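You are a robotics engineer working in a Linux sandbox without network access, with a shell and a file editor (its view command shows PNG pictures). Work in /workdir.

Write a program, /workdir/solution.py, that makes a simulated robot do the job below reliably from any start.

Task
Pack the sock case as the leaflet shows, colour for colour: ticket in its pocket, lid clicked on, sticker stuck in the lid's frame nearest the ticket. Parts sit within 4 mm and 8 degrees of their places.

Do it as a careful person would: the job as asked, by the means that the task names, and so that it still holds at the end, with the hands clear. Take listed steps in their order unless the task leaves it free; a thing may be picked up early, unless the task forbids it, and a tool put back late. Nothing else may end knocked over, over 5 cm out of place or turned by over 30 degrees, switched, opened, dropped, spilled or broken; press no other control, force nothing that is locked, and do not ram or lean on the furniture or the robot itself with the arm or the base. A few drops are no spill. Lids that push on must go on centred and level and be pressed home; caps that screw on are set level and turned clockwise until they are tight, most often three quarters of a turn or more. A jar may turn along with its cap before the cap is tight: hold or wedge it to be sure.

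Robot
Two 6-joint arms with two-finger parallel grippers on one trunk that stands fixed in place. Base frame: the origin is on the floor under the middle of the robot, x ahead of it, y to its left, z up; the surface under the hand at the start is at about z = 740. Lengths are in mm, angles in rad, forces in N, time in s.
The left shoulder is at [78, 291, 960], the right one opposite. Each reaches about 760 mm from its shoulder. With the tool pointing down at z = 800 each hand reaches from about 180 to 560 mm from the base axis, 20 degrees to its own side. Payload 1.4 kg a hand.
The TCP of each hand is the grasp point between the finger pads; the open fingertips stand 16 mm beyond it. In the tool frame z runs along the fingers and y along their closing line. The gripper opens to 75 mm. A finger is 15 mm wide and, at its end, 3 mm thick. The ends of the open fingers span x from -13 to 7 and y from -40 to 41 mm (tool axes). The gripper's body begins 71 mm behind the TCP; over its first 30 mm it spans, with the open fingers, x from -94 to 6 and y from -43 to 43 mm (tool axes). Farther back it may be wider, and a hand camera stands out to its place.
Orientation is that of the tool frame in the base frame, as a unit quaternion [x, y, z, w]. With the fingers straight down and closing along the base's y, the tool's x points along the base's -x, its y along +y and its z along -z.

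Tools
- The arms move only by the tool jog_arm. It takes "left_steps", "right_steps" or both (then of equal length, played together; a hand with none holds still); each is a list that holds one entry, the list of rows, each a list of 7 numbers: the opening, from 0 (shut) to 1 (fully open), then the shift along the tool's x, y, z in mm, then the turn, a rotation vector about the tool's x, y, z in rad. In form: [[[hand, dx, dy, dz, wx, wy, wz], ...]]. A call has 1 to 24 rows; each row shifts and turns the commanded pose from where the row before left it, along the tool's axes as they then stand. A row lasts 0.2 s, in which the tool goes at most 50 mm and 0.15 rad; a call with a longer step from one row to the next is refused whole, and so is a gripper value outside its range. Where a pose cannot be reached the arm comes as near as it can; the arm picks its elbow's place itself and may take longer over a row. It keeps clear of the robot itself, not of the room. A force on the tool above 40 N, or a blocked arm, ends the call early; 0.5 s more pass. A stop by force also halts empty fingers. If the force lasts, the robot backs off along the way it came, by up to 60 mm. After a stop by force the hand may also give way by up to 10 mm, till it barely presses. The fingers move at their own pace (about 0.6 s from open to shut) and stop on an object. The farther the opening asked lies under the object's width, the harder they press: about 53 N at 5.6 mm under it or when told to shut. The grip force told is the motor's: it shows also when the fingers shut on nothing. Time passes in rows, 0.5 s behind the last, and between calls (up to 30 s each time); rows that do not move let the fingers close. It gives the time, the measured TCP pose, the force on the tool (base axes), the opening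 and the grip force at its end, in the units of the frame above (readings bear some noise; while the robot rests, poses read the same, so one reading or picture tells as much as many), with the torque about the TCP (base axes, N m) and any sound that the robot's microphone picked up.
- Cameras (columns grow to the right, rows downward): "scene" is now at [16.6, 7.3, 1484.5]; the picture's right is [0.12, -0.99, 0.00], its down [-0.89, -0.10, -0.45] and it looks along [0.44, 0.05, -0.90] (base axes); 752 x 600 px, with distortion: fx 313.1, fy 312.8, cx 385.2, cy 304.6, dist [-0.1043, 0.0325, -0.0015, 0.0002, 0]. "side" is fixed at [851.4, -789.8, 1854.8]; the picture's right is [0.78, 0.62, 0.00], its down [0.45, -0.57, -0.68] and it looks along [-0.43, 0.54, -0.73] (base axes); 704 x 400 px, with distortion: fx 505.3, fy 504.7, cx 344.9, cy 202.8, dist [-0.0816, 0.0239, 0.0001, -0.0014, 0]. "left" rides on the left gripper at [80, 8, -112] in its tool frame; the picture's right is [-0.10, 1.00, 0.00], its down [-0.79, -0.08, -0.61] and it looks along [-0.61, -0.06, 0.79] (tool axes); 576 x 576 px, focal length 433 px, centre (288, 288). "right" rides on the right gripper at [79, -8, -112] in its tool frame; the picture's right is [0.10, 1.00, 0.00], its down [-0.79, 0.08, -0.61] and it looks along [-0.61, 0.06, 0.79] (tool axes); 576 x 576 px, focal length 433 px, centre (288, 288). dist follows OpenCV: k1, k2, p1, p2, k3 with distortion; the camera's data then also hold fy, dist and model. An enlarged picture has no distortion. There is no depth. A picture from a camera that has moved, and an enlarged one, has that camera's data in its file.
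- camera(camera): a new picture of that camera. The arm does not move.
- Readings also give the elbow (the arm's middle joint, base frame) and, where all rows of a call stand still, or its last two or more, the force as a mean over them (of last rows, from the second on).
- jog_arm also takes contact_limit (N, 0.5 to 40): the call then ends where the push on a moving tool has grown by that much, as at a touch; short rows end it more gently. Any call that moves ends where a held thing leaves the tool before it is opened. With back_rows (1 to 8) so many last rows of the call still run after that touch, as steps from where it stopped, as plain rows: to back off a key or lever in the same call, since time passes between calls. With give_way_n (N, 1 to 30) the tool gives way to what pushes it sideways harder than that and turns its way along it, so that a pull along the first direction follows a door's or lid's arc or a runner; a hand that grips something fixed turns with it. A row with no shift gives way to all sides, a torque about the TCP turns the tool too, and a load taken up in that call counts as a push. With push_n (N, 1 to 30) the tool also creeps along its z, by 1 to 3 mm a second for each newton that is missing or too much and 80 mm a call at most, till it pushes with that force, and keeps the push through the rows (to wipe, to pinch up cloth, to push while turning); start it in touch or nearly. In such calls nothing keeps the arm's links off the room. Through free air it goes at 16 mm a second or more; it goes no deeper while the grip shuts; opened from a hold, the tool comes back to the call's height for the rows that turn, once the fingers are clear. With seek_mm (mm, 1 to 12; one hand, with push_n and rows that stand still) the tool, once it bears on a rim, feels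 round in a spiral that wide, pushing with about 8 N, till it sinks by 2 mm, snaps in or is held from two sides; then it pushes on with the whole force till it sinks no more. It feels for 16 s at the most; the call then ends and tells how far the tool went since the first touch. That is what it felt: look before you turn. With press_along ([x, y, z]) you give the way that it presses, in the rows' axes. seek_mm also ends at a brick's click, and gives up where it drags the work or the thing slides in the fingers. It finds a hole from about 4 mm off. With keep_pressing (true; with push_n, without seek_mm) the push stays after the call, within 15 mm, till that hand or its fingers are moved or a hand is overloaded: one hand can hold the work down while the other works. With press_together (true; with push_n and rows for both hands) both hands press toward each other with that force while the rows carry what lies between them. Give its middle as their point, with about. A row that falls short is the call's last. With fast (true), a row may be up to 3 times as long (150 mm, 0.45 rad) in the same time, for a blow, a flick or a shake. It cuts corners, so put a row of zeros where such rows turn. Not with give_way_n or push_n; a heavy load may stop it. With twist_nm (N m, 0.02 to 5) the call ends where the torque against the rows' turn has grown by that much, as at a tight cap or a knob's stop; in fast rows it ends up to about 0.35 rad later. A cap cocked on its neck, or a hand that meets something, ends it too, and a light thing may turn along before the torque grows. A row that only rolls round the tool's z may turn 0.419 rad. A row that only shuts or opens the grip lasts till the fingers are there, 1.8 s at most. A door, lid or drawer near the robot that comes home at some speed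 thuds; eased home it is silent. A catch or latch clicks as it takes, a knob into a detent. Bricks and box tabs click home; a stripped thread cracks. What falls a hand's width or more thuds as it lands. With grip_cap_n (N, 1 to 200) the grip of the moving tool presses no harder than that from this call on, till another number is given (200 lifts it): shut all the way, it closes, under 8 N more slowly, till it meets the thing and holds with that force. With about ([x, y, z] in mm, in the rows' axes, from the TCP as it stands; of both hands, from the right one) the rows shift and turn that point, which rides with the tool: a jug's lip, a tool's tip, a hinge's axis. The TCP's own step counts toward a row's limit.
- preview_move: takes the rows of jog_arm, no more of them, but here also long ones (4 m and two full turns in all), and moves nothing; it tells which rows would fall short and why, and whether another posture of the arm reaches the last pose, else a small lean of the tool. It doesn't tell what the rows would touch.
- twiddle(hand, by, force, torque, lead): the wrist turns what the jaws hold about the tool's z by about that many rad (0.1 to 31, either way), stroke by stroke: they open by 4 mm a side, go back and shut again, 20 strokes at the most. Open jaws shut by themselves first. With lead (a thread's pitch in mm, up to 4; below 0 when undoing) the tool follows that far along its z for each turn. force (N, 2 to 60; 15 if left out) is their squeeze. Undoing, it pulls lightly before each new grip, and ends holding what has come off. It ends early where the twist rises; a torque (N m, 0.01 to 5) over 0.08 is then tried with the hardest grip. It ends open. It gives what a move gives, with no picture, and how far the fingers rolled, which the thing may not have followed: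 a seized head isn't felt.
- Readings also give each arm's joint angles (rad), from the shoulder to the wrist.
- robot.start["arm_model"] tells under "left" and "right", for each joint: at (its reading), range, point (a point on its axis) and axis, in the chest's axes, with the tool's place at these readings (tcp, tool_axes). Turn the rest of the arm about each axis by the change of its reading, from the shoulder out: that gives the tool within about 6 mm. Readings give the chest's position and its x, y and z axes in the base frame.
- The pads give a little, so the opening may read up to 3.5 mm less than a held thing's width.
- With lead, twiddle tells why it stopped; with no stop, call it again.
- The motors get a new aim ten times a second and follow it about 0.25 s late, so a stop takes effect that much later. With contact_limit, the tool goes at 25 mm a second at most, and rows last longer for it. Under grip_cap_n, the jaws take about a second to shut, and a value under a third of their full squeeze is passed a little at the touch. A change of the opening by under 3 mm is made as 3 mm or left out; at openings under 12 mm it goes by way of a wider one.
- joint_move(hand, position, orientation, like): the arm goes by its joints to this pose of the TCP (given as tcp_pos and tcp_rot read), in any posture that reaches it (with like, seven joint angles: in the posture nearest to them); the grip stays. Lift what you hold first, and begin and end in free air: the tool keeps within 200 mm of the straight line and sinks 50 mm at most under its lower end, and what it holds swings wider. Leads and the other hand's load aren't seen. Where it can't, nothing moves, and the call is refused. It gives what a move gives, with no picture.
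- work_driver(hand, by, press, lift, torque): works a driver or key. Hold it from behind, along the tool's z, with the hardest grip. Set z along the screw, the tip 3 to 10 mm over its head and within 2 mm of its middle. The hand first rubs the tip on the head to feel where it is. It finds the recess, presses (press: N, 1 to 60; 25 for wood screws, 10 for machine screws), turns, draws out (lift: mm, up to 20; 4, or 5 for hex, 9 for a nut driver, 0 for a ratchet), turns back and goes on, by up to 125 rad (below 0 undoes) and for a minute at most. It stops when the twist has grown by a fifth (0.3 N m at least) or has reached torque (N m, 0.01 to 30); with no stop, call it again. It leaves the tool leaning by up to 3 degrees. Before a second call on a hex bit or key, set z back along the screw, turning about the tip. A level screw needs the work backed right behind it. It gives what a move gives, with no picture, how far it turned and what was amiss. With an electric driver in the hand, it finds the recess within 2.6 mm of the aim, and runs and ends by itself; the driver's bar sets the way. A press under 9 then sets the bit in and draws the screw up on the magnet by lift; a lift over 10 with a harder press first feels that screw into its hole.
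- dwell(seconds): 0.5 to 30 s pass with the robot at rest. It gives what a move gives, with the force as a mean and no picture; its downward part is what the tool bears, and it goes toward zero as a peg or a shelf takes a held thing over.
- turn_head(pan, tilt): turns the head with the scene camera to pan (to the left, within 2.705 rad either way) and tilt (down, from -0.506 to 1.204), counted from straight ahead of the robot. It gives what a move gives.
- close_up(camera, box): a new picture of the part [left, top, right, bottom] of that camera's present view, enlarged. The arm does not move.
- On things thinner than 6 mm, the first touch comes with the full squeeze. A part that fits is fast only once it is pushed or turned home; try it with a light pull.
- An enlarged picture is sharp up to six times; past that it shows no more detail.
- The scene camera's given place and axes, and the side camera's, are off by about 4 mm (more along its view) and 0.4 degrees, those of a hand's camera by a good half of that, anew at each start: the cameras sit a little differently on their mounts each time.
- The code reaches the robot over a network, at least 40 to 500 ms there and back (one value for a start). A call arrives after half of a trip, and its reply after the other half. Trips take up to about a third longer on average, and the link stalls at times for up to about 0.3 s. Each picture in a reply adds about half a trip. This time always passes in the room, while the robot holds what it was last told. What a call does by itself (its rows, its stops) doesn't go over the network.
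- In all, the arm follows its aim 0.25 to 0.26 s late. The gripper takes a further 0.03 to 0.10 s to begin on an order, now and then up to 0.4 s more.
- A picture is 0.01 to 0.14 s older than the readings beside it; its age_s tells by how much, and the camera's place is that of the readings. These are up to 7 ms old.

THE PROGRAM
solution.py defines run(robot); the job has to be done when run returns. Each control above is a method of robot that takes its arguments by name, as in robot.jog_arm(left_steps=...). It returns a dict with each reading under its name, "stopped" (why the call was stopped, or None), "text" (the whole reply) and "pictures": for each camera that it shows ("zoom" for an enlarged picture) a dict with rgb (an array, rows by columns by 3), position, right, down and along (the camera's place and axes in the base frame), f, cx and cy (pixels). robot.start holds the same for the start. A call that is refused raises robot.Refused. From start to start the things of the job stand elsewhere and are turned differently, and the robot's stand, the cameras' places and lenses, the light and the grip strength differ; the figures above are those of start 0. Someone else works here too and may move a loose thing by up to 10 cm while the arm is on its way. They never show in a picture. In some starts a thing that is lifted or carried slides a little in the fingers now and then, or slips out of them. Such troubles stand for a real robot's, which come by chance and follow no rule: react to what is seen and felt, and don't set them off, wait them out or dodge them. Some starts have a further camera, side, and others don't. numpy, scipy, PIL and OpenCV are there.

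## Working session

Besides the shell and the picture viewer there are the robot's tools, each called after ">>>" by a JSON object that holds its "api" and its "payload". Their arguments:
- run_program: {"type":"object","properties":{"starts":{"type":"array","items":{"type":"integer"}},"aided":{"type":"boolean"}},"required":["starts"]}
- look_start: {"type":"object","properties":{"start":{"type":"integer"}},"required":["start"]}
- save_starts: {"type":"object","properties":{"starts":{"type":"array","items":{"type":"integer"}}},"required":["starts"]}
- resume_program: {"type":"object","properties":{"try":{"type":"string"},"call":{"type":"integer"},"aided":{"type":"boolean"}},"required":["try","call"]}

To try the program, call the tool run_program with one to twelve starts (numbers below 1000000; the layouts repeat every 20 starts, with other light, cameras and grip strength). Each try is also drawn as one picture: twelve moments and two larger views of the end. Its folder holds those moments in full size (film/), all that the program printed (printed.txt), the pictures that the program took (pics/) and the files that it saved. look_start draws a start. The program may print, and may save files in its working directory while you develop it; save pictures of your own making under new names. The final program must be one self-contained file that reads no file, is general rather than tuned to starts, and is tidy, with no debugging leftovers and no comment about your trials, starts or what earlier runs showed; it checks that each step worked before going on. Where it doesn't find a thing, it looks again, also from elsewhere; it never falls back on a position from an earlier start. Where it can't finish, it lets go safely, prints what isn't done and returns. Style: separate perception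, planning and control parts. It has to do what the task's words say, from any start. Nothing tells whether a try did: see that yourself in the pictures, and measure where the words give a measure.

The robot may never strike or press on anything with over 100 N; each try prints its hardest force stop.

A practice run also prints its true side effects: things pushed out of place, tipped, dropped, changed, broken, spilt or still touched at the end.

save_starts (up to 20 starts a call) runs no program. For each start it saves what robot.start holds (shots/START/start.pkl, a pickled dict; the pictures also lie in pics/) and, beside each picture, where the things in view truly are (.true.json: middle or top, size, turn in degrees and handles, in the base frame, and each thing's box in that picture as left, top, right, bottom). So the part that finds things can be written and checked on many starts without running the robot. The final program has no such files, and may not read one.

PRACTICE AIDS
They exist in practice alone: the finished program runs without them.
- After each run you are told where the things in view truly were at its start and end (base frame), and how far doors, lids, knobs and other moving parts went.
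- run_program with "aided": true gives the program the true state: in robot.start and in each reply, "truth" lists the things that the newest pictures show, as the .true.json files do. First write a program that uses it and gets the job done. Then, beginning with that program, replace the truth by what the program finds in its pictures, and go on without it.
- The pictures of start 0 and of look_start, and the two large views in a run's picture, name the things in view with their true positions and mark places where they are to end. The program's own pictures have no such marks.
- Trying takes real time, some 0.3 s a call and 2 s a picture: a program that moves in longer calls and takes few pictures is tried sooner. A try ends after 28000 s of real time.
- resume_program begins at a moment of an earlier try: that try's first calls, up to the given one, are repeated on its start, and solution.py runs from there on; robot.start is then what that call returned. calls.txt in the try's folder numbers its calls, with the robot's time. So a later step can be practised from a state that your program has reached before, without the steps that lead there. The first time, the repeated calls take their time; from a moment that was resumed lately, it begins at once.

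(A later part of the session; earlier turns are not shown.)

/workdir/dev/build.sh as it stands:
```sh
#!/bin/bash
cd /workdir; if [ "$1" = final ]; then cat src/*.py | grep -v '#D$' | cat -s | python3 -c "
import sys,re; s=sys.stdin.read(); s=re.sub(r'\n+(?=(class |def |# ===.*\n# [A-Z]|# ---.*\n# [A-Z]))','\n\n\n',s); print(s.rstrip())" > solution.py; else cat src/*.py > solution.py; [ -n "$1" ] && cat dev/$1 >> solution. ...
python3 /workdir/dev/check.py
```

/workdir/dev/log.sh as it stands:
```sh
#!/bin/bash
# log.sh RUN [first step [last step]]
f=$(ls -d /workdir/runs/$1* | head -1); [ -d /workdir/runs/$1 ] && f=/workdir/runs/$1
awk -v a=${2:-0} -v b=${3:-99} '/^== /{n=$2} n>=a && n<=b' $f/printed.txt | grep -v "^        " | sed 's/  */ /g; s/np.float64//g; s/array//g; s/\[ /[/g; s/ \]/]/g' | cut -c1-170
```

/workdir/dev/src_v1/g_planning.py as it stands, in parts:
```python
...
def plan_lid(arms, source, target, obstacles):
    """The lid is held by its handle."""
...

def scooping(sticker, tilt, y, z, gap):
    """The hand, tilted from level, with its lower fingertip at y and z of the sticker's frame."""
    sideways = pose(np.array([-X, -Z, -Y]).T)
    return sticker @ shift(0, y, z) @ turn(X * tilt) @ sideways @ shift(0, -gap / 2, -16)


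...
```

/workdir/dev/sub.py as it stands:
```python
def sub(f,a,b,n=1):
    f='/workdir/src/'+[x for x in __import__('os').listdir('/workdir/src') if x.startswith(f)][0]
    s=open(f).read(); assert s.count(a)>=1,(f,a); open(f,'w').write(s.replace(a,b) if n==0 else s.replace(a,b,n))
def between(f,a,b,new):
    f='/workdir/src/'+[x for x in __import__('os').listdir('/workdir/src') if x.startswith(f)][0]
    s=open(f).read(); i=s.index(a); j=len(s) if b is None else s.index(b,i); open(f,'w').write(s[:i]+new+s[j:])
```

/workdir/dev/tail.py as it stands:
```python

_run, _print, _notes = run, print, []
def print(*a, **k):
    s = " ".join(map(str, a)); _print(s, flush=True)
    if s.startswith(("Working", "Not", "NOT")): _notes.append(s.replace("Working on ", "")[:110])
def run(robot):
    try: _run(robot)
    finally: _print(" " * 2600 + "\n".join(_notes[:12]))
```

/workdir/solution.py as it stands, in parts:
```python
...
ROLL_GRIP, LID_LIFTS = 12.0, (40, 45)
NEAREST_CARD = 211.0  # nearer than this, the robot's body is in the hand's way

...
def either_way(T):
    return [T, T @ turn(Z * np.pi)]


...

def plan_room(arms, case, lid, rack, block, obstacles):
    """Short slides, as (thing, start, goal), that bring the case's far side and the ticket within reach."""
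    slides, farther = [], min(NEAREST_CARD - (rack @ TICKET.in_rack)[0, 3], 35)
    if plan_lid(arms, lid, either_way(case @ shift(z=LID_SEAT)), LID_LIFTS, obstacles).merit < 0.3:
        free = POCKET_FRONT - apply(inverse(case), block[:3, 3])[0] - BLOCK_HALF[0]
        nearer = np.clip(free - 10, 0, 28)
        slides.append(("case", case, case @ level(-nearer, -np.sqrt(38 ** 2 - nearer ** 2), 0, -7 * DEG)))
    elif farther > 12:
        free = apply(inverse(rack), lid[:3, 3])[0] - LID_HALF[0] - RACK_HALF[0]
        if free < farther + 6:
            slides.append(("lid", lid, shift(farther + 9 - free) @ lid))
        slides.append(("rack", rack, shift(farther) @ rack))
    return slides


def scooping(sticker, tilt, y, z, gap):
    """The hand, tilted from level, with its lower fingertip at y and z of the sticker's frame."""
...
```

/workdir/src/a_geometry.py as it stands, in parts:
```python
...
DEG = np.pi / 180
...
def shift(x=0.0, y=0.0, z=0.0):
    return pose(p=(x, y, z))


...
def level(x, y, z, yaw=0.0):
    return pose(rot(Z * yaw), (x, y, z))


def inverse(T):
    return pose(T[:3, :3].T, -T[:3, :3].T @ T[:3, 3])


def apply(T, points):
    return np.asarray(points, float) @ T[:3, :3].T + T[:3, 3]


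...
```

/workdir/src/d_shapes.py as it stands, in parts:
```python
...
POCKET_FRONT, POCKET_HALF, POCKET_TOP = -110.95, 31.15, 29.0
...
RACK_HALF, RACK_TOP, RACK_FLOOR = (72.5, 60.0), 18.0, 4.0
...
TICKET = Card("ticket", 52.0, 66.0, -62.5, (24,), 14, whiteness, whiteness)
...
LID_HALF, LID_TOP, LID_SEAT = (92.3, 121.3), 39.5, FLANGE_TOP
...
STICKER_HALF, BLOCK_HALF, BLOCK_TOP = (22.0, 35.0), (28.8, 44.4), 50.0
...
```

```bash
cd /workdir; for s in 77 72 61; do echo "== $s"; grep -E "plan|drag|slid|find (rack|lid|case)|gap|sight|Working" runs/037_start$s/printed.txt | cut -c1-150; done; for s in 75 73; do grep -E "slid|find (rack|lid|case)" runs/037_start$s/printed.txt; done
```

```text
== 77
  find case [402.   46.9 752.6   0.2   0.1   0.2] 0.98
  find rack [ 232.1 -253.1  749.     0.     0.     0.1] 0.8
  find lid [ 412.1 -263.3  749.     0.     0.     0.1] 1.0
  plan lid right 1.0 pitch 5
   sight lid 0.86 153 [0.2 0.2 1.2 0.  0.2 0.4]
   gap 15.4 [ 0.2 -0.3  0.1 -0.2  0.2  0.2]
   drag [ 3.3 -0.2  1.2 -0.2 -0.7 -0.3] [0. 0. 0. 0. 0. 0.] [-6.6  0.9 -0.8]
   drag [ 0.2  0.3  0.4  0.3 -0.1  0.3] [  0.5  -0.    0.    0.    0.  -17.9] [-6.7 -0.3 -0.4]
   drag [-1.9 -0.7 -0.2  0.2  0.3  0. ] [0.5 0.  0.  0.  0.  2.7] [-5.7  0.3 -0.9]
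   drag [ 1.2 -1.   0.8  0.1 -0.3 -0.1] [ 0.2 -0.1  0.   0.   0.   3.2] [-5.9  0.  -1.6]
   drag [ 0.  -0.   0.4  0.1 -0.3  0.1] [ 0.4 -0.2  0.   0.   0.  -3.5] [-6.   0.8 -0.3]
   drag [-0.   0.3  0.8  0.1 -0.3 -0.1] [ 0.4 -0.2  0.   0.   0.   2.4] [-6.5 -0.7 -0.4]
   drag [ 0.3 -0.2  1.5  0.1 -0.3  0. ] [ 0.4 -0.2  0.   0.   0.  -1.7] [-5.2 -0.2 -0.8]
   drag [-0.5 -0.4  0.7  0.  -0.   0.1] [ 0.5 -0.2  0.   0.   0.  -1. ] [-5.6 -0.4 -1.3]
   slid [-0.5 -0.7 -0.1 -0.2  0.3  0.1]
  find lid [ 441.  -262.   749.     0.     0.     0.3] 1.0
  plan rack right 1.0 pitch 5
   sight rack 0.8 198 [ 0.3 -0.8  1.1 -0.3  1.   0.5]
   gap 1.3 [ 0.2  0.2 -0.1 -0.3  0.2 -0.1]
   drag [ 3.6  0.5  0.8 -0.  -0.3 -0. ] [0. 0. 0. 0. 0. 0.] [-5.7  0.2  1.4]
   drag [ 3.6  0.5  0.6  0.1 -0.7 -0.1] [ 0.5  0.1  0.   0.   0.  -2.1] [-4.6  0.5 -0.7]
   drag [ 4.6  0.   0.2  0.2 -0.6 -0.1] [ 1.1  0.2  0.   0.   0.  -7.2] [-7.3  0.5  1.4]
   drag [-1.6 -0.2 -0.8  0.   0.7  0.3] [  1.8   0.2   0.    0.    0.  -12.3] [-6.1 -0.4  0.5]
   drag [ 1.8 -0.1 -0.3  0.2  0.1  0.2] [ 1.5  0.1  0.   0.   0.  10.3] [-7.  -0.3  0.2]
   drag [ 3.5  0.5 -0.4  0.2 -0.7 -0. ] [ 1.8  0.1  0.   0.   0.  23.4] [-6.9 -0.4  1.6]
   drag [-8.  -2.6 -2.4 -0.5  1.6 -0.1] [ 2.3  0.2  0.   0.   0.  21.6] [-6.  -0.3 -0.3]
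   drag [-4.1 -1.6 -1.3 -0.3  1.  -0. ] [ 1.3 -0.2  0.   0.   0.  12.5] [-5.6  0.4  0.8]
   drag [-0.3  0.2 -0.8  0.3  0.4 -0.1] [ 0.7 -0.4  0.   0.   0.  11. ] [-5.7  0.9  0.6]
   slid [ 0.3  0.3 -1.5  0.4  0.4 -0.1]
  find rack [ 266.3 -250.6  749.     0.     0.     0.3] 0.81
== 72
  find case [411.   91.6 750.7  -0.2  -0.4   0.5] 0.96
  find rack [ 241.7 -209.6  749.     0.     0.     0.4] 0.78
  find lid [ 421.8 -218.7  749.     0.     0.     0.5] 0.99
  plan lid right 1.0 pitch 5
   sight lid 0.41 78 [10.   0.1 -1.1 -0.1  0.2  0.2]
Working on the things found and within reach: the right hand's camera doesn't show the lid where it should be
  find case [411.9  91.8 749.    0.    0.    0.5] 0.92
  find rack [ 241.7 -209.7  749.     0.     0.     0.4] 0.8
  find lid [ 432.8 -218.6  749.     0.     0.     0.5] 0.42
  find lid [ 433.  -246.9  749.     0.     0.     0.6] 0.98
  plan lid right 1.0 pitch 5
   sight lid 0.93 166 [-1.   2.4 -1.2  0.1  0.4  0.2]
   gap 15.6 [ 0.7 -1.7 -0.4  0.2  0.3 -0.2]
   drag [ 3.8  1.8  1.6  0.2 -0.5  0.3] [0. 0. 0. 0. 0. 0.] [-5.3 -1.4 -0.9]
   drag [ 2.1  1.6  1.3  0.2 -0.1 -0.1] [ 0.6  0.3  0.   0.   0.  18.9] [-6.5 -2.2 -1.7]
   drag [-2.1 -2.2  0.4 -0.3  0.4 -0.2] [ 0.9  0.5  0.   0.   0.  14.5] [-5.6 -2.2 -1. ]
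   drag [-0.1  1.4  1.   0.1  0.4 -0. ] [0.6 0.2 0.  0.  0.  1.5] [-7.3 -2.  -0.9]
   drag [-1.6 -1.6  1.6 -0.4  0.4 -0.3] [ 0.5  0.4  0.   0.   0.  -0.4] [-7.  -2.9 -0.8]
   drag [0.6 0.5 2.1 0.1 0.1 0.1] [  0.3   0.1   0.    0.    0.  -23.3] [-6.4 -3.  -0.9]
   drag [ 0.4 -1.2  1.9  0.   0.3  0.1] [  0.4   0.2   0.    0.    0.  -13.2] [-6.3 -2.1 -1.2]
   drag [-0.6  0.5  2.1 -0.   0.3  0.1] [ 0.5  0.   0.   0.   0.  -5.4] [-6.4 -3.  -0.8]
   slid [ 0.3 -0.8 -1.2  0.6  0.2  0.1]
  find lid [ 445.3 -218.3  749.     0.     0.     0.5] 1.0
  plan rack right 1.0 pitch 5
   sight rack 0.85 181 [-0.5 -0.6 -1.2 -0.3  0.6  0.1]
   gap 1.1 [-0.5 -1.2  0.5  0.3  0.   0. ]
   drag [ 2.4  0.2  0.8  0.3 -0.7  0.1] [0. 0. 0. 0. 0. 0.] [-4.7 -0.8  0.2]
   drag [ 5.5  0.6  0.8  0.5 -0.9  0.2] [0.4 0.  0.  0.  0.  6.1] [-7.1  1.   1. ]
   drag [ 5.   1.6  0.   0.5 -1.1 -0. ] [ 1.2  0.1  0.   0.   0.  17.3] [-7.9 -1.   0.9]
   drag [-4.8 -1.6 -2.4 -0.3  0.8 -0.6] [ 1.9  0.4  0.   0.   0.  16.9] [-6. -1.  2.]
   drag [-1.7 -0.8 -1.8  0.1  0.2 -0.3] [  1.2   0.1   0.    0.    0.  -23.2] [-6.5 -0.9 -0.1]
   drag [ 1.6 -0.  -0.7 -0.2 -0.6 -0.3] [  1.    0.    0.    0.    0.  -43.6] [-5.7 -0.2  1.5]
   drag [ 1.1 -0.4 -0.5 -0.1 -0.6 -0. ] [  1.2  -0.    0.    0.    0.  -65.8] [-5.2  0.1  1.4]
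   drag [ 0.1  0.1 -0.7 -0.  -0.3  0. ] [  1.4  -0.1   0.    0.    0.  -66.5] [-7.  -0.6  1.4]
   slid [ 0.4  0.8 -0.7 -0.2  0.   0.1]
  find rack [ 269.2 -208.7  749.     0.     0.     0.6] 0.78
== 61
  find case [557.5 100.7 739.8   0.3   0.2   0.2] 0.92
  find rack [ 379.6 -200.8  749.     0.     0.     0.2] 0.85
  find lid [ 559.6 -210.5  749.     0.     0.     0.2] 1.0
  plan case left 1.0 pitch 15
   sight case 0.97 78 [-3.5  0.1 -1.8  0.3  0.4 -0. ]
   gap 2.7 [ 1.1  0.3  1.3 -0.   0.2  0.2]
   drag [-1.5 -3.1 -0.1 -0.   0.1 -0.8] [0. 0. 0. 0. 0. 0.] [ 5.2 -0.2 -1.6]
   drag [-4.4 -3.3 -0.2 -0.1  0.6 -0.4] [ -0.2  -0.5   0.    0.    0.  -54.3] [ 8.7 -0.3 -0.8]
   drag [-4.8 -3.2  0.5 -0.1  0.7 -0.5] [ -0.9  -1.    0.    0.    0.  -79.5] [ 9.9  0.4 -0.3]
   drag [-3.2 -1.8  0.6 -0.2  0.4 -0.3] [  -1.6   -1.4    0.     0.     0.  -113.9] [10.9  1.2  0.7]
   drag [ 0.2 -0.3  0.6 -0.3 -0.  -0.3] [  -2.1   -1.7    0.     0.     0.  -138.1] [10.2  1.3 -0.1]
   drag [ 1.3  4.8  0.6  0.1 -0.2  0.5] [  -2.1   -1.7    0.     0.     0.  -158. ] [ 6.3  0.6 -0.8]
   drag [ 0.4  1.4  0.5  0.2 -0.1 -0.1] [  -1.9   -1.     0.     0.     0.  -122.2] [ 7.6 -1.5 -0.8]
   drag [-0.4  1.3 -0.1  0.1 -0.1  0.1] [  -1.8   -0.8    0.     0.     0.  -132.2] [6.1 1.2 1.2]
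   slid [-0.1 -1.1  0.8 -0.1  0.4  0.1]
  find case [526.4  72.1 749.    0.    0.   -6.5] 0.97
  find case [ 403.7 -115.9  744.1   -0.2    0.1    0.1] 0.95
  find rack [ 228.8 -415.5  749.     0.     0.     0. ] 0.81
  find lid [ 408.9 -426.   749.     0.     0.     0. ] 0.99
   slid [-0.2 -0.3 -2.   0.  -0.2  0.3]
  find lid [ 435.8 -426.2  749.     0.     0.    -0.2] 0.98
   slid [ 1.2 -2.5 -1.7  0.3 -0.  -0.2]
  find rack [ 260.  -415.8  749.     0.     0.     0.1] 0.84
  find case [558.2  89.3 753.9   0.   -0.2  -0. ] 0.93
  find rack [ 389.4 -210.4  749.     0.     0.    -0. ] 0.86
  find lid [ 569.7 -220.7  749.     0.     0.    -0. ] 1.0
   slid [-0.1 -0.6  0.6  0.1  0.2 -0.1]
  find case [539.1  62.9 749.    0.    0.   -6.1] 0.97
```

```bash
cd /workdir; cat > /tmp/e.py <<'EOF'
import sys; sys.path.insert(0,'/workdir/dev')
from sub import *
between('g_','def plan_room(','def scooping(','''def plan_room(arms, case, lid, rack, block, obstacles):
    """Short slides, as (thing, start, goal), that bring the case's far side and the ticket within reach."""
    slides = []
    if plan_lid(arms, lid, either_way(case @ shift(z=LID_SEAT)), LID_LIFTS, obstacles).merit < 0.3:
        free = POCKET_FRONT - apply(inverse(case), block[:3, 3])[0] - BLOCK_HALF[0]
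        nearer = np.clip(free - 10, 0, 28)
        slides.append(("case", case, case @ level(-nearer, -np.sqrt(SLIDE ** 2 - nearer ** 2), 0, -7 * DEG)))
    elif (rack @ TICKET.in_rack)[0, 3] < NEAREST_CARD:
        free = apply(inverse(rack), lid[:3, 3])[0] - LID_HALF[0] - RACK_HALF[0]
        if free < SLIDE + 6:
            slides.append(("lid", lid, shift(SLIDE + 9 - free) @ lid))
        slides.append(("rack", rack, shift(SLIDE) @ rack))
    return slides


''')
sub('g_','NEAREST_CARD = 211.0  # nearer than this, the robot\'s body is in the hand\'s way','NEAREST_CARD = 196.0  # nearer than this, the robot\'s body is in the hand\'s way\nSLIDE = 38.0  # as far as a thing can be slid and still count as in its place')
EOF
python3 /tmp/e.py; dev/build.sh; ls runs/036_start71 | grep -v '^d[0-9]' | tr '\n' ' '; for s in 71 78 61 73 72 74 75; do echo; echo "== $s"; grep -E "^==|seated|pivot|snap|sticker off|Working" runs/036_start$s/printed.txt | awk '/^==/{printf "\n%s %s:", $2, $NF; next} /pivot/{printf " p%s", $4; next} /seated/{printf " [seat %s off %s]", $2, $9; next} /snap/{printf " snap %s", $2; next} /sticker off/{printf " st(%s %s %s)", $3,$5,$6; next} {printf " W"}' | tr '\n' '|' | cut -c1-1200; done
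```

```text
calls.txt film film.png pics printed.txt solution.py start.pkl state00.pkl state01.pkl state02.pkl state03.pkl state04.pkl state05.pkl state06.pkl state07.pkl state08.pkl state09.pkl state10.pkl state11.pkl state12.pkl state13.pkl state14.pkl state15.pkl state16.pkl state17.pkl state19.pkl state20.pkl state21.pkl 
== 71
|0 0.0:|1 199.3: p0.3 p0.2 [seat 0.84 off 0.]|2 284.0: p0.1 p0.1 [seat 0.83 off -0.2]]|3 369.0: p-0.0 p0.0 [seat 0.89 off ]]|4 448.5: p-0.0 p-0.2 [seat 0.87 off -0.1]]|5 523.6: p0.1 p0.3 [seat 0.86 off -0.1]]|6 599.6:|6 599.6:|7 650.7:|8 742.4:|9 798.5: W W|10 895.7:|11 942.3:|12 989.7:|13 1043.3:|14 1099.5:|15 1170.1:|16 1219.5:|17 1271.9:|18 recheck:|19 1334.5: [seat 1.0 off 1.0]|20 1454.8: snap heard: snap True|21 1530.0: st(0.72 [-2.6 1.) st(0.78 [ 0.5)

== 78
|0 0.0:|1 136.0: p0.0 p0.0 [seat 0.73 off 0.]|2 219.7: p0.0 p-0.0 [seat 0.74 off -0.]|3 300.6: p0.0 p0.0 [seat 0.81 off 0.1]]|4 380.1: p0.0 p0.0 [seat 0.84 off -0.2]]|5 464.4: p-0.0 p-0.0 [seat 0.87 off -0.3]]|6 549.0:|6 549.0:|7 600.3:|8 691.6:|9 740.8: W|10 1088.2:|11 1162.8: W|12 1225.8:|13 1270.4:|14 1323.0:|15 1368.1:|16 1419.3:|17 1510.3:|18 recheck:|19 1558.1: [seat 0.65 off ]]|20 1636.6: snap heard: snap True|21 1724.7: st(0.58 [ 0.2) st(0.73 [-0.7 -6.2) st(0.76 [-0.6 -0.6)

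== 61
|0 0.0:|1 148.4: p0.0 p0.0 [seat 0.74 off -0.2]]|2 237.1: p0.0 p0.0 [seat 0.73 off -0.2]]|3 315.3: p0.0 p0.0 [seat 0.82 off 0.]|4 403.9: p0.0 p0.0 [seat 0.88 off -0.4]]|5 498.2: p-0.0 p0.1 p0.0 [seat 0.86 off -0.3]]|6 589.7:|6 589.7:|7 643.0:|8 705.4:|9 813.2: W|10 942.0:|11 994.0:|12 1050.5:|13 1187.4:|14 1244.2:|15 1325.6:|16 1413.9:|17 1520.4:|18 recheck:|19 1576.0: [seat 0.82 off ]]|20 1681.5: snap heard: snap True|21 1766.7: st(0.63 [-1.1 1.1) st(0.73 [-0.4 0.3)

== 73
|0 0.0:|1 132.8: p0.0 p0.0 p0.0 p0.0 [seat 0.83 off -0.] [seat 0.83 off -0.] p0.0 p0.0 [seat 0.81 off -0.]|2 313.8: p0.0 p-0.1 [seat 0.81 off -0.2]]|3 381.1: p0.0 p-0.0 [seat 0.84 off 0.3]]|4 456.7: p-0.0 p-0.0 [seat 0.81 off ]]|5 531.8: p0.0 p-0.1 [seat 0.8 off -0.2]]|6 603.6:|6 603.6:|7 649.6:|8 732.3:|9 827.4:|10 874.2:|11 955.9:|12 1009.3:|13 1061.5:|14 1146.5:|15 1219.5:|16 1266.0:|17 1349.6:|18 recheck:|19 1399.5: [seat 0.82 off -0.]|20 1469.3: snap heard: snap True|21 1535.4: st(0.75 [ 1.4) st(0.73 [ 1.9)

== 72
|0 0.0:|1 197.3: p0.1 p0.1 [seat 0.83 off -0.3]]|2 287.1: p-0.2 p-0.3 [seat 0.84 off -0.3]]|3 369.3: p0.0 p0.0 [seat 0.94 off -0.9]]|4 453.4: p0.1 p-0.1 [seat 0.86 off 0.3]]|5 527.5: p0.2 p0.1 [seat 0.87 off 0.1]]|6 601.7:|6 601.7:|7 653.3:|8 745.4:|9 840.0:|10 893.0:|11 939.4: W|12 1035.6:|13 1088.0:|14 1145.7:|15 1191.8:|16 1244.8:|17 1324.9:|18 recheck:|19 1372.6: [seat 0.98 off ]]|20 1446.3: snap heard: snap True|21 1518.5: st(0.8 [ 0.9) st(0.84 [-1.5 -0.5)

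== 74
|0 0.0:|1 201.1: p-0.2 p-0.2 [seat 0.84 off -0.2]]|2 286.7: p-0.2 p-0.1 [seat 0.81 off -0.]|3 357.5: p-0.0 p0.0 [seat 0.86 off 2.7]|4 452.9: p0.1 p-0.2 [seat 0.86 off 0.3]]|5 536.0: p0.2 p-0.1 [seat 0.83 off -0.]|6 612.1:|6 612.1:|7 704.4:|8 808.0:|9 856.4:|10 971.4:|11 1019.1: W|12 1082.8:|13 1129.3:|14 1182.1:|15 1237.0: W|16 1312.7:|17 1357.8:|18 recheck:|19 1403.0: [seat 0.9 off 0.2]]|20 1478.0: snap heard: snap True|21 1555.0: st(0.78 [ 0.9) st(0.81 [-3. -0.8) st(0.84 [1.5 0.3)

== 75
|0 0.0:|1 103.4: p-0.2 p-0.1 [seat 0.82 off 0.1]]|2 180.4: p-0.5 p-0.5 [seat 0.86 off -0.]|3 261.6: p-0.2 p-0.3 [seat 0.75 off -0.]|4 338.9: p-0.1 p-0.1 [seat 0.86 off 0.2]]|5 416.8: p-0.1 p0.1 [seat 0.92 off 6.6]|6 490.3:|6 490.3:|7 546.4:|8 615.5:|9 678.3:|10 783.7:|11 838.5:|12 935.4:|13 994.3:|14 1059.9:|15 1117.3:|16 1225.2:|17 1282.4:|18 recheck:|19 1341.7: W W W W W W W W W W
```

```bash
cd /workdir; dev/log.sh 036_start73 1 1 | grep -vE "settle|TC " | cut -c1-150; dev/log.sh 036_start75 5 5 | grep -vE "settle|TC " | cut -c1-150 | tail -14
```

```text
== 1 the long divider in its place 132.8
 find case [537. 62.5 749. 0. 0. -6.4] 0.98
 find rack [389.5 -210.5 749. 0. 0. -0.] 0.86
 plan long divider right 0.65 pitch 35
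 sight rack 0.69 337 [-5.4 1.8 0.2 -0.1 0.4 0.1]
 racked 0.77 102 [0. -0.8 -0.2 0.1 -0.1 0.]
 gap 1.1 [0.2 1. 0.7 -0.2 -0.2 0.7]
 held 1.0 57 [-0.6 1.4 1. 0.1 0.4 0.3] | 1.0 58 [-0.5 1.2 1.9 0.4 0.4 0.3]
 sight case 0.72 103 [0.4 -1.1 -0.6 0. -0.4 0.1]
 at [-0.4 3. 38.6] [5.5 -0. -0.2] [2.5 1.2 2.9]
 at [-0.7 1.5 40.9] [6.7 0.1 0.6] [9.6 4.8 -0.9]
 at [1.6 1.6 43.6] [1.4 -0.7 0.4] [-10.4 -3.3 -0.4]
 at [1.7 1.6 43.7] [0.6 -0.9 0.1] [-9.6 -3.1 0.2]
 at [1.9 1.4 43.4] [0.3 -0.7 0.3] [-11. -3.5 1.6]
 pivot 1.0 3 0.0
 sight case 0.72 108 [0.4 -1. -1.1 -0.1 0.2 0.]
 at [3. 2.3 44.3] [0.4 -1.4 0.3] [-11. -3.5 1.6]
 pivot 1.0 3 0.0
 sight case 0.74 101 [2. -0.7 0.9 0. 0.2 -0.2]
 at [0.8 5. 43.2] [5.8 -0.4 0.3] [2.6 0.1 2.4]
 at [2.4 0.2 44.6] [6.7 -0.6 0.7] [10.4 4.3 -0.2]
 at [3.9 0.1 45.4] [1.5 -0.9 0.4] [-8. -2.6 0.6]
 at [3.8 -0. 45.1] [0.7 -0.9 0.2] [-10.9 -4. 1.1]
 at [2.7 0.7 29.] [-0.1 -0.8 -0.2] [-9.8 -3. -0.4]
 pivot 1.0 3 0.0
 sight case 0.79 112 [-0.2 -1. -0.7 -0. 0.2 -0.2]
 at [6. 2.5 30.5] [-0.1 -0.8 -0.1] [-9.8 -3. -0.4]
 at [6. 2.5 30.5] [-0.1 -0.8 -0.1] [-9.8 -3. -0.4]
 pivot 1.0 3 0.0
 sight case 0.69 95 [-1.7 -0.5 1.2 0.1 0.3 -0.9]
 at [5.9 3.3 30.2] [0.2 -0.7 0.3] [10.1 2.8 -0.1]
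 at [2.1 0.8 0.4] [-0. -0.2 -0.4] [1.6 -0.6 4.8]
 find case [531.8 60.7 749. 0. 0. -8.8] 0.92
 rim 0.01
 rim 0.01
 seated 0.83 [6.7 -2.9 -0. 0. 0.2 -0.] 7.5 [87]
 find case [531.8 60.7 749. 0. 0. -8.8] 0.94
 rim 0.01
 rim 0.01
 seated 0.83 [6.7 -2.8 -0. -0. 0.2 -0.] 7.4 [87]
 find case [531.7 60.7 749. 0. 0. -8.8] 0.94
 plan long divider right 0.82 pitch 35
 sight case 0.71 89 [0.8 -0.9 -0.2 0.1 -0.4 0.]
 racked 0.67 62 [-0.6 -0. 0. 0. -0.1 0.1]
 gap 1.1 [-1.9 -0.4 -0.2 0.5 -0. 0.]
 held 1.0 61 [-0.5 2.8 2.1 0. 0.4 0.3] | 1.0 63 [-0.4 1.9 3.3 0.3 0.4 0.3]
 sight case 0.71 92 [1.1 -1.5 -0.6 -0. -0.2 0.]
 at [-0.3 3.8 41.5] [5.5 -0.1 -0.1] [1.1 0.4 2.4]
 at [-1.4 1.4 39.] [6.3 -0.1 0.6] [7.3 3.3 -1.4]
 at [-1.8 1.2 38.4] [0.7 -0.3 0.5] [-10.6 -3.6 0.7]
 pivot 1.0 5 0.0
 sight case 0.74 98 [0.1 0.1 -0.8 0. 0.2 0.1]
 at [0.1 1.1 39.1] [0.7 -0.7 0.5] [-10.6 -3.6 0.7]
 at [0.1 1.1 39.1] [0.7 -0.7 0.5] [-10.6 -3.6 0.7]
 pivot 1.0 5 0.0
 sight case 0.76 102 [1.3 -0.8 -1.3 -0.2 0. -0.1]
 at [0.9 2.9 23.1] [0.2 -0.1 0.2] [0.3 1.2 1.4]
 at [-0.5 1.6 1.7] [0.1 0.1 0.2] [1. 0.2 6.4]
 find case [532. 60.6 749. 0. 0. -8.8] 0.93
 rim 0.01
 rim 0.01
 seated 0.81 [1.8 -0.2 0. 0. 0.1 -0.] 1.8 [97]
 at [2.2 0.4 39.4] [-1.1 -0.5 -0.2] [-5.5 -1.1 0.6]
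 at [2. 0. 38.7] [-0.3 -0.4 0.] [-5.2 -1.5 0.3]
 pivot 1.0 8 -0.1
 sight case 0.96 110 [-1.5 0.5 1. -0.3 0.3 0.]
 at [1.3 0.8 37.1] [-0.5 -0.3 -0.] [-5.2 -1.5 0.3]
 at [1.3 0.8 37.1] [-0.5 -0.3 -0.] [-5.2 -1.5 0.3]
 pivot 0.75 6 0.1
 sight case 0.93 84 [-1. 2.2 2. -0.1 0.1 0.1]
 at [-1.5 1.2 12.8] [-0.3 0.2 -0.1] [-1.3 -2.3 2.7]
 at [-0.4 2. 2.1] [-0.3 0. -0.2] [0.3 -0.7 8.4]
 find case [401.3 -115.8 749. 0. 0. -0.] 1.0
 rim 0.04
 rim 0.01
 seated 0.92 [-0.1 1. -6. 0.4 0. -0.2] 6.6 [89]
```

>>> {"api": "run_program", "payload": {"starts": [95,97,62,63,64,69,76,79]}}

```text
start 95: the program ran to its end; ended at 1627 s after 793 calls; force stops 0; side effects: none; picture: runs/038_start95/film.png
truly, at the start (base frame, mm): long divider middle [296.0, -410.0, 774.0], turned -90.0 degrees; long divider middle [271.0, -410.0, 774.0], turned -90.0 degrees; short divider middle [246.0, -410.0, 774.0], turned -90.0 degrees; short divider middle [221.0, -410.0, 774.0], turned -90.0 degrees; short divider middle [196.0, -410.0, 774.0], turned -90.0 degrees; pink ticket middle [171.0, -410.0, 786.0], turned -90.0 degrees; teal rolled face cloth middle [296.0, 139.0, 782.0], turned -92.0 degrees; white rolled face cloth middle [369.0, 56.0, 782.0], turned -176.0 degrees; white rolled face cloth middle [460.0, 282.0, 782.0], turned 73.0 degrees; teal rolled face cloth middle [211.0, 220.0, 782.0], turned 63.0 degrees; red sock roll middle [472.0, 70.0, 782.0], turned -6.0 degrees; yellow sock roll middle [288.0, 235.0, 782.0], turned 78.0 degrees; red sock roll middle [365.0, 310.0, 782.0], turned -168.0 degrees; yellow sock roll middle [261.0, 318.0, 782.0], turned 40.0 degrees; black sock roll middle [453.0, 199.0, 782.0], turned 109.0 degrees; black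 sock roll middle [220.0, -19.0, 782.0], turned 102.0 degrees
truly, at the end (base frame, mm): long divider middle [436.0, -110.0, 774.0], turned 90.0 degrees; long divider middle [378.0, -110.0, 774.0], turned 90.0 degrees; short divider middle [406.0, -52.0, 774.0], turned 0.0 degrees; short divider middle [406.0, -111.0, 774.0], turned 0.0 degrees; short divider middle [406.0, -168.0, 774.0], turned 0.0 degrees; pink ticket middle [302.0, -110.0, 786.0], turned -90.0 degrees; teal rolled face cloth middle [463.0, -23.0, 786.0], turned -107.0 degrees; white rolled face cloth middle [465.0, -139.0, 786.0], turned 154.0 degrees; white rolled face cloth middle [467.0, -80.0, 786.0], turned 12.0 degrees; teal rolled face cloth middle [465.0, -197.0, 786.0], turned -29.0 degrees; red sock roll middle [406.0, -21.0, 786.0], turned -6.0 degrees; yellow sock roll middle [408.0, -81.0, 786.0], turned 80.0 degrees; red sock roll middle [407.0, -136.0, 786.0], turned 132.0 degrees; yellow sock roll middle [407.0, -195.0, 786.0], turned -95.0 degrees; black sock roll middle [349.0, -22.0, 786.0], turned 94.0 degrees; black sock roll middle [349.0, -80.0, 786.0], turned 130.0 degrees
                                                                                                                                                                                                                                                                                                                                                                                                                                                                                                                                                                                                                                                                                                                                                                                                                                                                                                                                                                                                                                                                                                                                                                                                                                                     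                                                                                                                                                                                                                                                                                                                                                                                                                                                                                                                                                                                                                                                                                                                                                                                                                                                                                                                                                                                                                                                                                                                                                                                                                                                                                      a teal roll in its cell: the right arm can't reach there

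start 97: the program ran to its end; ended at 1821 s after 851 calls; force stops 0; side effects: none; picture: runs/038_start97/film.png
truly, at the start (base frame, mm): long divider middle [296.0, -260.0, 774.0], turned -90.0 degrees; long divider middle [271.0, -260.0, 774.0], turned -90.0 degrees; short divider middle [246.0, -260.0, 774.0], turned -90.0 degrees; short divider middle [221.0, -260.0, 774.0], turned -90.0 degrees; short divider middle [196.0, -260.0, 774.0], turned -90.0 degrees; pink ticket middle [171.0, -260.0, 786.0], turned -90.0 degrees; teal rolled face cloth middle [270.0, 296.0, 782.0], turned -90.0 degrees; white rolled face cloth middle [443.0, 285.0, 782.0], turned 7.0 degrees; white rolled face cloth middle [486.0, 466.0, 782.0], turned -157.0 degrees; teal rolled face cloth middle [186.0, 358.0, 782.0], turned 5.0 degrees; red sock roll middle [354.0, 300.0, 782.0], turned 8.0 degrees; yellow sock roll middle [574.0, 357.0, 764.0], turned 91.0 degrees; red sock roll middle [191.0, 453.0, 782.0], turned -1.0 degrees; yellow sock roll middle [365.0, 378.0, 782.0], turned -121.0 degrees; black sock roll middle [514.0, 235.0, 782.0], turned -143.0 degrees; black sock roll middle [220.0, 200.0, 782.0], turned 37.0 degrees
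truly, at the end (base frame, mm): long divider middle [435.0, 39.0, 774.0], turned -90.0 degrees; long divider middle [377.0, 39.0, 774.0], turned -90.0 degrees; short divider middle [407.0, 97.0, 774.0], turned 180.0 degrees; short divider middle [406.0, 39.0, 774.0], turned 180.0 degrees; short divider middle [406.0, -20.0, 774.0], turned 180.0 degrees; pink ticket middle [300.0, 39.0, 786.0], turned -91.0 degrees; teal rolled face cloth middle [464.0, 127.0, 786.0], turned -107.0 degrees; white rolled face cloth middle [466.0, 68.0, 786.0], turned -53.0 degrees; white rolled face cloth middle [465.0, 11.0, 786.0], turned 129.0 degrees; teal rolled face cloth middle [466.0, -47.0, 786.0], turned 83.0 degrees; red sock roll middle [405.0, 127.0, 786.0], turned -22.0 degrees; yellow sock roll middle [407.0, -47.0, 786.0], turned 79.0 degrees; red sock roll middle [407.0, 10.0, 786.0], turned -124.0 degrees; yellow sock roll middle [405.0, 68.0, 786.0], turned 179.0 degrees; black sock roll middle [347.0, 71.0, 786.0], turned -172.0 degrees; black sock roll middle [348.0, 128.0, 786.0], turned 37.0 degrees

start 62: the program ran to its end; ended at 1535 s after 752 calls; force stops 0; side effects: none; picture: runs/038_start62/film.png
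truly, at the start (base frame, mm): long divider middle [346.0, -410.0, 774.0], turned -90.0 degrees; long divider middle [321.0, -410.0, 774.0], turned -90.0 degrees; short divider middle [296.0, -410.0, 774.0], turned -90.0 degrees; short divider middle [271.0, -410.0, 774.0], turned -90.0 degrees; short divider middle [246.0, -410.0, 774.0], turned -90.0 degrees; pink ticket middle [221.0, -410.0, 786.0], turned -90.0 degrees; teal rolled face cloth middle [242.0, 66.0, 782.0], turned -14.0 degrees; white rolled face cloth middle [550.0, 169.0, 782.0], turned 164.0 degrees; white rolled face cloth middle [538.0, 313.0, 782.0], turned -82.0 degrees; teal rolled face cloth middle [258.0, 192.0, 782.0], turned 178.0 degrees; red sock roll middle [271.0, -3.0, 782.0], turned 92.0 degrees; yellow sock roll middle [492.0, 238.0, 782.0], turned -78.0 degrees; red sock roll middle [443.0, 317.0, 782.0], turned -113.0 degrees; yellow sock roll middle [415.0, 228.0, 782.0], turned -121.0 degrees; black sock roll middle [510.0, 64.0, 782.0], turned -74.0 degrees; black sock roll middle [338.0, 132.0, 782.0], turned 162.0 degrees
truly, at the end (base frame, mm): long divider middle [486.0, -109.0, 774.0], turned 90.0 degrees; long divider middle [428.0, -110.0, 774.0], turned 90.0 degrees; short divider middle [456.0, -52.0, 774.0], turned 0.0 degrees; short divider middle [456.0, -110.0, 774.0], turned 1.0 degrees; short divider middle [456.0, -167.0, 774.0], turned 0.0 degrees; pink ticket middle [349.0, -110.0, 786.0], turned -90.0 degrees; teal rolled face cloth middle [515.0, -22.0, 786.0], turned 5.0 degrees; white rolled face cloth middle [513.0, -139.0, 786.0], turned 91.0 degrees; white rolled face cloth middle [515.0, -80.0, 786.0], turned -141.0 degrees; teal rolled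 face cloth middle [514.0, -195.0, 786.0], turned 147.0 degrees; red sock roll middle [457.0, -24.0, 786.0], turned 63.0 degrees; yellow sock roll middle [455.0, -196.0, 786.0], turned -108.0 degrees; red sock roll middle [456.0, -137.0, 786.0], turned -171.0 degrees; yellow sock roll middle [457.0, -78.0, 786.0], turned -165.0 degrees; black sock roll middle [398.0, -79.0, 786.0], turned -104.0 degrees; black sock roll middle [397.0, -22.0, 786.0], turned 162.0 degrees
                                                                                                                                                                                                                                                                                                                                                                                                                                                                                                                                                                                                                                                                                                                                                                                                                                                                                                                                                                                                                                                                                                                                                                                                                                                                                                                                                                                                                                                                                                                                                                                                                                                                                                                                                                                                                                                                                                                                                                                                     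                                                                                                                                                                                                                                                                                                                                                                                                                                                                                                 a teal roll in its cell: the left hand's camera doesn't show the teal roll where it should be

start 63: the program ran to its end; ended at 1370 s after 701 calls; force stops 0; side effects: none; picture: runs/038_start63/film.png
truly, at the start (base frame, mm): long divider middle [346.0, -310.0, 774.0], turned -90.0 degrees; long divider middle [321.0, -310.0, 774.0], turned -90.0 degrees; short divider middle [296.0, -310.0, 774.0], turned -90.0 degrees; short divider middle [271.0, -310.0, 774.0], turned -90.0 degrees; short divider middle [246.0, -310.0, 774.0], turned -90.0 degrees; pink ticket middle [221.0, -310.0, 786.0], turned -90.0 degrees; teal rolled face cloth middle [255.0, 246.0, 782.0], turned 18.0 degrees; white rolled face cloth middle [546.0, 246.0, 782.0], turned 93.0 degrees; white rolled face cloth middle [522.0, 422.0, 782.0], turned -85.0 degrees; teal rolled face cloth middle [244.0, 417.0, 782.0], turned -144.0 degrees; red sock roll middle [421.0, 234.0, 782.0], turned -147.0 degrees; yellow sock roll middle [509.0, 309.0, 782.0], turned 96.0 degrees; red sock roll middle [421.0, 428.0, 782.0], turned 165.0 degrees; yellow sock roll middle [415.0, 328.0, 782.0], turned -121.0 degrees; black sock roll middle [510.0, 164.0, 782.0], turned -74.0 degrees; black sock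 roll middle [330.0, 182.0, 782.0], turned 99.0 degrees
truly, at the end (base frame, mm): long divider middle [486.0, -9.0, 774.0], turned 90.0 degrees; long divider middle [428.0, -9.0, 774.0], turned 90.0 degrees; short divider middle [457.0, 49.0, 774.0], turned 0.0 degrees; short divider middle [457.0, -8.0, 774.0], turned 0.0 degrees; short divider middle [458.0, -66.0, 774.0], turned 0.0 degrees; pink ticket middle [350.0, -11.0, 786.0], turned -90.0 degrees; teal rolled face cloth middle [514.0, -95.0, 786.0], turned -12.0 degrees; white rolled face cloth middle [516.0, -36.0, 786.0], turned 48.0 degrees; white rolled face cloth middle [516.0, 21.0, 786.0], turned -159.0 degrees; teal rolled face cloth middle [515.0, 78.0, 786.0], turned 156.0 degrees; red sock roll middle [455.0, 79.0, 786.0], turned -162.0 degrees; yellow sock roll middle [457.0, 20.0, 786.0], turned 51.0 degrees; red sock roll middle [457.0, -37.0, 786.0], turned 91.0 degrees; yellow sock roll middle [457.0, -94.0, 786.0], turned 179.0 degrees; black sock roll middle [398.0, 19.0, 786.0], turned -133.0 degrees; black sock roll middle [397.0, 77.0, 786.0], turned 100.0 degrees
                                                                                                                                                                                                                                                                                                                                                                                                                                                                                                                                                                                                                                                                                                                                                                                                                                                                                                                                                                                                                                                                                                                                                                                                                                                                           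                                                                                                                                                                                                                                                                                                                                                                                                                                                                                                                                                                                                                                                                                                                                                                                                                                                                                                                                                                                                                                                                                                                                                                                                                           a teal roll in its cell: the left hand's camera doesn't show the teal roll where it should be

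start 64: the program ran to its end; ended at 1466 s after 735 calls; force stops 0; side effects: none; picture: runs/038_start64/film.png
truly, at the start (base frame, mm): long divider middle [346.0, -260.0, 774.0], turned -90.0 degrees; long divider middle [321.0, -260.0, 774.0], turned -90.0 degrees; short divider middle [296.0, -260.0, 774.0], turned -90.0 degrees; short divider middle [271.0, -260.0, 774.0], turned -90.0 degrees; short divider middle [246.0, -260.0, 774.0], turned -90.0 degrees; pink ticket middle [221.0, -260.0, 786.0], turned -90.0 degrees; teal rolled face cloth middle [341.0, 275.0, 782.0], turned -176.0 degrees; white rolled face cloth middle [463.0, 470.0, 782.0], turned 145.0 degrees; white rolled face cloth middle [535.0, 458.0, 782.0], turned -4.0 degrees; teal rolled face cloth middle [284.0, 364.0, 782.0], turned -159.0 degrees; red sock roll middle [415.0, 296.0, 782.0], turned 98.0 degrees; yellow sock roll middle [256.0, 278.0, 782.0], turned -78.0 degrees; red sock roll middle [362.0, 462.0, 782.0], turned 52.0 degrees; yellow sock roll middle [429.0, 368.0, 782.0], turned -179.0 degrees; black sock roll middle [510.0, 214.0, 782.0], turned -74.0 degrees; black sock roll middle [284.0, 163.0, 782.0], turned 60.0 degrees
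truly, at the end (base frame, mm): long divider middle [486.0, 38.0, 774.0], turned -90.0 degrees; long divider middle [428.0, 38.0, 774.0], turned -90.0 degrees; short divider middle [457.0, 96.0, 774.0], turned 180.0 degrees; short divider middle [457.0, 39.0, 774.0], turned 179.0 degrees; short divider middle [457.0, -19.0, 774.0], turned -180.0 degrees; pink ticket middle [350.0, 38.0, 786.0], turned -90.0 degrees; teal rolled face cloth middle [512.0, -46.0, 786.0], turned 140.0 degrees; white rolled face cloth middle [513.0, 11.0, 786.0], turned 55.0 degrees; white rolled face cloth middle [515.0, 67.0, 786.0], turned -79.0 degrees; teal rolled face cloth middle [515.0, 126.0, 786.0], turned 168.0 degrees; red sock roll middle [456.0, 126.0, 786.0], turned 68.0 degrees; yellow sock roll middle [455.0, -47.0, 786.0], turned -49.0 degrees; red sock roll middle [456.0, 10.0, 786.0], turned -25.0 degrees; yellow sock roll middle [455.0, 69.0, 786.0], turned 31.0 degrees; black sock roll middle [397.0, 69.0, 786.0], turned 166.0 degrees; black sock roll middle [399.0, 126.0, 786.0], turned 60.0 degrees

start 69: the program ran to its end; ended at 1853 s after 868 calls; force stops 0; side effects: none; picture: runs/038_start69/film.png
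truly, at the start (base frame, mm): long divider middle [346.0, -410.0, 774.0], turned -90.0 degrees; long divider middle [321.0, -410.0, 774.0], turned -90.0 degrees; short divider middle [296.0, -410.0, 774.0], turned -90.0 degrees; short divider middle [271.0, -410.0, 774.0], turned -90.0 degrees; short divider middle [246.0, -410.0, 774.0], turned -90.0 degrees; pink ticket middle [221.0, -410.0, 786.0], turned -90.0 degrees; teal rolled face cloth middle [336.0, 142.0, 782.0], turned 50.0 degrees; white rolled face cloth middle [493.0, 175.0, 782.0], turned -11.0 degrees; white rolled face cloth middle [520.0, 324.0, 782.0], turned -103.0 degrees; teal rolled face cloth middle [267.0, 228.0, 782.0], turned -52.0 degrees; red sock roll middle [358.0, 227.0, 782.0], turned 72.0 degrees; yellow sock roll middle [624.0, 239.0, 763.0], turned 97.0 degrees; red sock roll middle [415.0, 310.0, 782.0], turned -168.0 degrees; yellow sock roll middle [257.0, 146.0, 782.0], turned 2.0 degrees; black sock roll middle [556.0, 62.0, 782.0], turned 100.0 degrees; black sock roll middle [265.0, 30.0, 782.0], turned -4.0 degrees
truly, at the end (base frame, mm): long divider middle [485.0, -111.0, 774.0], turned 90.0 degrees; long divider middle [427.0, -110.0, 774.0], turned 90.0 degrees; short divider middle [457.0, -52.0, 774.0], turned 0.0 degrees; short divider middle [456.0, -110.0, 774.0], turned 0.0 degrees; short divider middle [455.0, -168.0, 774.0], turned 0.0 degrees; pink ticket middle [350.0, -109.0, 786.0], turned -90.0 degrees; teal rolled face cloth middle [514.0, -24.0, 786.0], turned 49.0 degrees; white rolled face cloth middle [515.0, -138.0, 786.0], turned -85.0 degrees; white rolled face cloth middle [515.0, -80.0, 786.0], turned -162.0 degrees; teal rolled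 face cloth middle [512.0, -196.0, 786.0], turned -82.0 degrees; red sock roll middle [456.0, -23.0, 786.0], turned 56.0 degrees; yellow sock roll middle [456.0, -195.0, 786.0], turned 42.0 degrees; red sock roll middle [455.0, -136.0, 786.0], turned 132.0 degrees; yellow sock roll middle [455.0, -80.0, 786.0], turned 16.0 degrees; black sock roll middle [398.0, -79.0, 786.0], turned 85.0 degrees; black sock roll middle [397.0, -23.0, 786.0], turned 25.0 degrees
                                                                                                                                                                                                                                                                                                                                                                                                                                                                                                                                                                                                                                                                                                                                                                                                                                                                                                                                                                                                                                                                                                                                                                                                                                                                                                                                                                                                                                                                                                                                                                                                                                                                                                                                                                                                                                                                                                                                                                                                             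                                                                                                                                                                                                                                                                                                                                                                                                                                                                                                             a yellow roll stood up: the fingers don't get round the lying yellow roll

start 76: the program ran to its end; ended at 1790 s after 916 calls; force stops 0; side effects: none; picture: runs/038_start76/film.png
truly, at the start (base frame, mm): long divider middle [346.0, -310.0, 774.0], turned -90.0 degrees; long divider middle [321.0, -310.0, 774.0], turned -90.0 degrees; short divider middle [296.0, -310.0, 774.0], turned -90.0 degrees; short divider middle [271.0, -310.0, 774.0], turned -90.0 degrees; short divider middle [246.0, -310.0, 774.0], turned -90.0 degrees; pink ticket middle [221.0, -310.0, 786.0], turned -90.0 degrees; teal rolled face cloth middle [320.0, 246.0, 782.0], turned -90.0 degrees; white rolled face cloth middle [535.0, 233.0, 782.0], turned -142.0 degrees; white rolled face cloth middle [488.0, 418.0, 782.0], turned 180.0 degrees; teal rolled face cloth middle [403.0, 297.0, 782.0], turned -51.0 degrees; red sock roll middle [421.0, 418.0, 782.0], turned -159.0 degrees; yellow sock roll middle [287.0, 350.0, 782.0], turned 97.0 degrees; red sock roll middle [245.0, 181.0, 782.0], turned -100.0 degrees; yellow sock roll middle [618.0, 422.0, 764.0], turned -95.0 degrees; black sock roll middle [338.0, 161.0, 782.0], turned -5.0 degrees; black sock roll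 middle [288.0, 98.0, 782.0], turned -1.0 degrees
truly, at the end (base frame, mm): long divider middle [485.0, -10.0, 774.0], turned 91.0 degrees; long divider middle [427.0, -11.0, 774.0], turned 91.0 degrees; short divider middle [456.0, 47.0, 774.0], turned 1.0 degrees; short divider middle [457.0, -10.0, 774.0], turned 1.0 degrees; short divider middle [457.0, -68.0, 774.0], turned 1.0 degrees; pink ticket middle [352.0, -11.0, 786.0], turned -89.0 degrees; teal rolled face cloth middle [514.0, -95.0, 786.0], turned -106.0 degrees; white rolled face cloth middle [517.0, -38.0, 786.0], turned 176.0 degrees; white rolled face cloth middle [514.0, 19.0, 786.0], turned 108.0 degrees; teal rolled face cloth middle [514.0, 77.0, 786.0], turned -81.0 degrees; red sock roll middle [456.0, -40.0, 786.0], turned 122.0 degrees; yellow sock roll middle [456.0, 20.0, 786.0], turned 35.0 degrees; red sock roll middle [456.0, 75.0, 786.0], turned -99.0 degrees; yellow sock roll middle [457.0, -96.0, 786.0], turned 132.0 degrees; black sock roll middle [397.0, 18.0, 786.0], turned -111.0 degrees; black sock roll middle [398.0, 75.0, 786.0], turned 14.0 degrees
                                                                                                                                                                                                                                                                                                                                                                                                                                                                                                                                                                                                                                                                                                                                                                                                                                                                                                                                                                                                                                                                                                                                                                                                                                                                              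                                                                                                                                                                                                                                                                                                                                                                                                                                                                                                                                                                                                                                                                                                                                                                                                                                                                                                                                                                                                                                                                                                       a red roll in its cell: the left hand's camera doesn't show the red roll where it should be
the ticket in its place: the ticket doesn't go into its pocket
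the lid clicked on: the right arm can't reach there

start 79: the program ran to its end; ended at 1588 s after 826 calls; force stops 0; side effects: none; picture: runs/038_start79/film.png
truly, at the start (base frame, mm): long divider middle [346.0, -310.0, 774.0], turned -90.0 degrees; long divider middle [321.0, -310.0, 774.0], turned -90.0 degrees; short divider middle [296.0, -310.0, 774.0], turned -90.0 degrees; short divider middle [271.0, -310.0, 774.0], turned -90.0 degrees; short divider middle [246.0, -310.0, 774.0], turned -90.0 degrees; pink ticket middle [221.0, -310.0, 786.0], turned -90.0 degrees; teal rolled face cloth middle [320.0, 246.0, 782.0], turned -90.0 degrees; white rolled face cloth middle [618.0, 251.0, 763.0], turned -90.0 degrees; white rolled face cloth middle [344.0, 428.0, 782.0], turned -168.0 degrees; teal rolled face cloth middle [250.0, 282.0, 782.0], turned -119.0 degrees; red sock roll middle [415.0, 246.0, 782.0], turned 98.0 degrees; yellow sock roll middle [359.0, 169.0, 782.0], turned -59.0 degrees; red sock roll middle [433.0, 407.0, 782.0], turned -4.0 degrees; yellow sock roll middle [399.0, 315.0, 782.0], turned 177.0 degrees; black sock roll middle [458.0, 163.0, 782.0], turned -164.0 degrees; black sock roll middle [273.0, 178.0, 782.0], turned 152.0 degrees
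truly, at the end (base frame, mm): long divider middle [486.0, -10.0, 774.0], turned 90.0 degrees; long divider middle [429.0, -10.0, 774.0], turned 90.0 degrees; short divider middle [457.0, 48.0, 774.0], turned 0.0 degrees; short divider middle [457.0, -10.0, 774.0], turned 0.0 degrees; short divider middle [457.0, -68.0, 774.0], turned 0.0 degrees; pink ticket middle [352.0, -8.0, 786.0], turned -90.0 degrees; teal rolled face cloth middle [513.0, 78.0, 786.0], turned -104.0 degrees; white rolled face cloth middle [517.0, -38.0, 786.0], turned -26.0 degrees; white rolled face cloth middle [512.0, 21.0, 786.0], turned 102.0 degrees; teal rolled face cloth middle [515.0, -95.0, 786.0], turned -85.0 degrees; red sock roll middle [456.0, -38.0, 786.0], turned 52.0 degrees; yellow sock roll middle [456.0, -94.0, 786.0], turned -89.0 degrees; red sock roll middle [456.0, 78.0, 786.0], turned -50.0 degrees; yellow sock roll middle [456.0, 20.0, 786.0], turned 41.0 degrees; black sock roll middle [398.0, 20.0, 786.0], turned 168.0 degrees; black sock roll middle [398.0, 78.0, 786.0], turned 152.0 degrees
                                                                                                                                                                                                                                                                                                                                                                                                                                                                                                                                                                                                                                                                                                                                                                                                                                                                                                                                                                                                                                                                                                                                                                                                                                                                                                                                  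                                                                                                                                                                                                                                                                                                                                                                                                                                                                                                                                                                                                                                                                                                                                                                                                                                                                                                                                                                                                   a red roll in its cell: the left hand's camera doesn't show the red roll where it should be
a black roll in its cell: the left arm was stopped: stopped in row 8 (left hand): the held thing left the tool
the lid clicked on: the right arm can't reach there
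```

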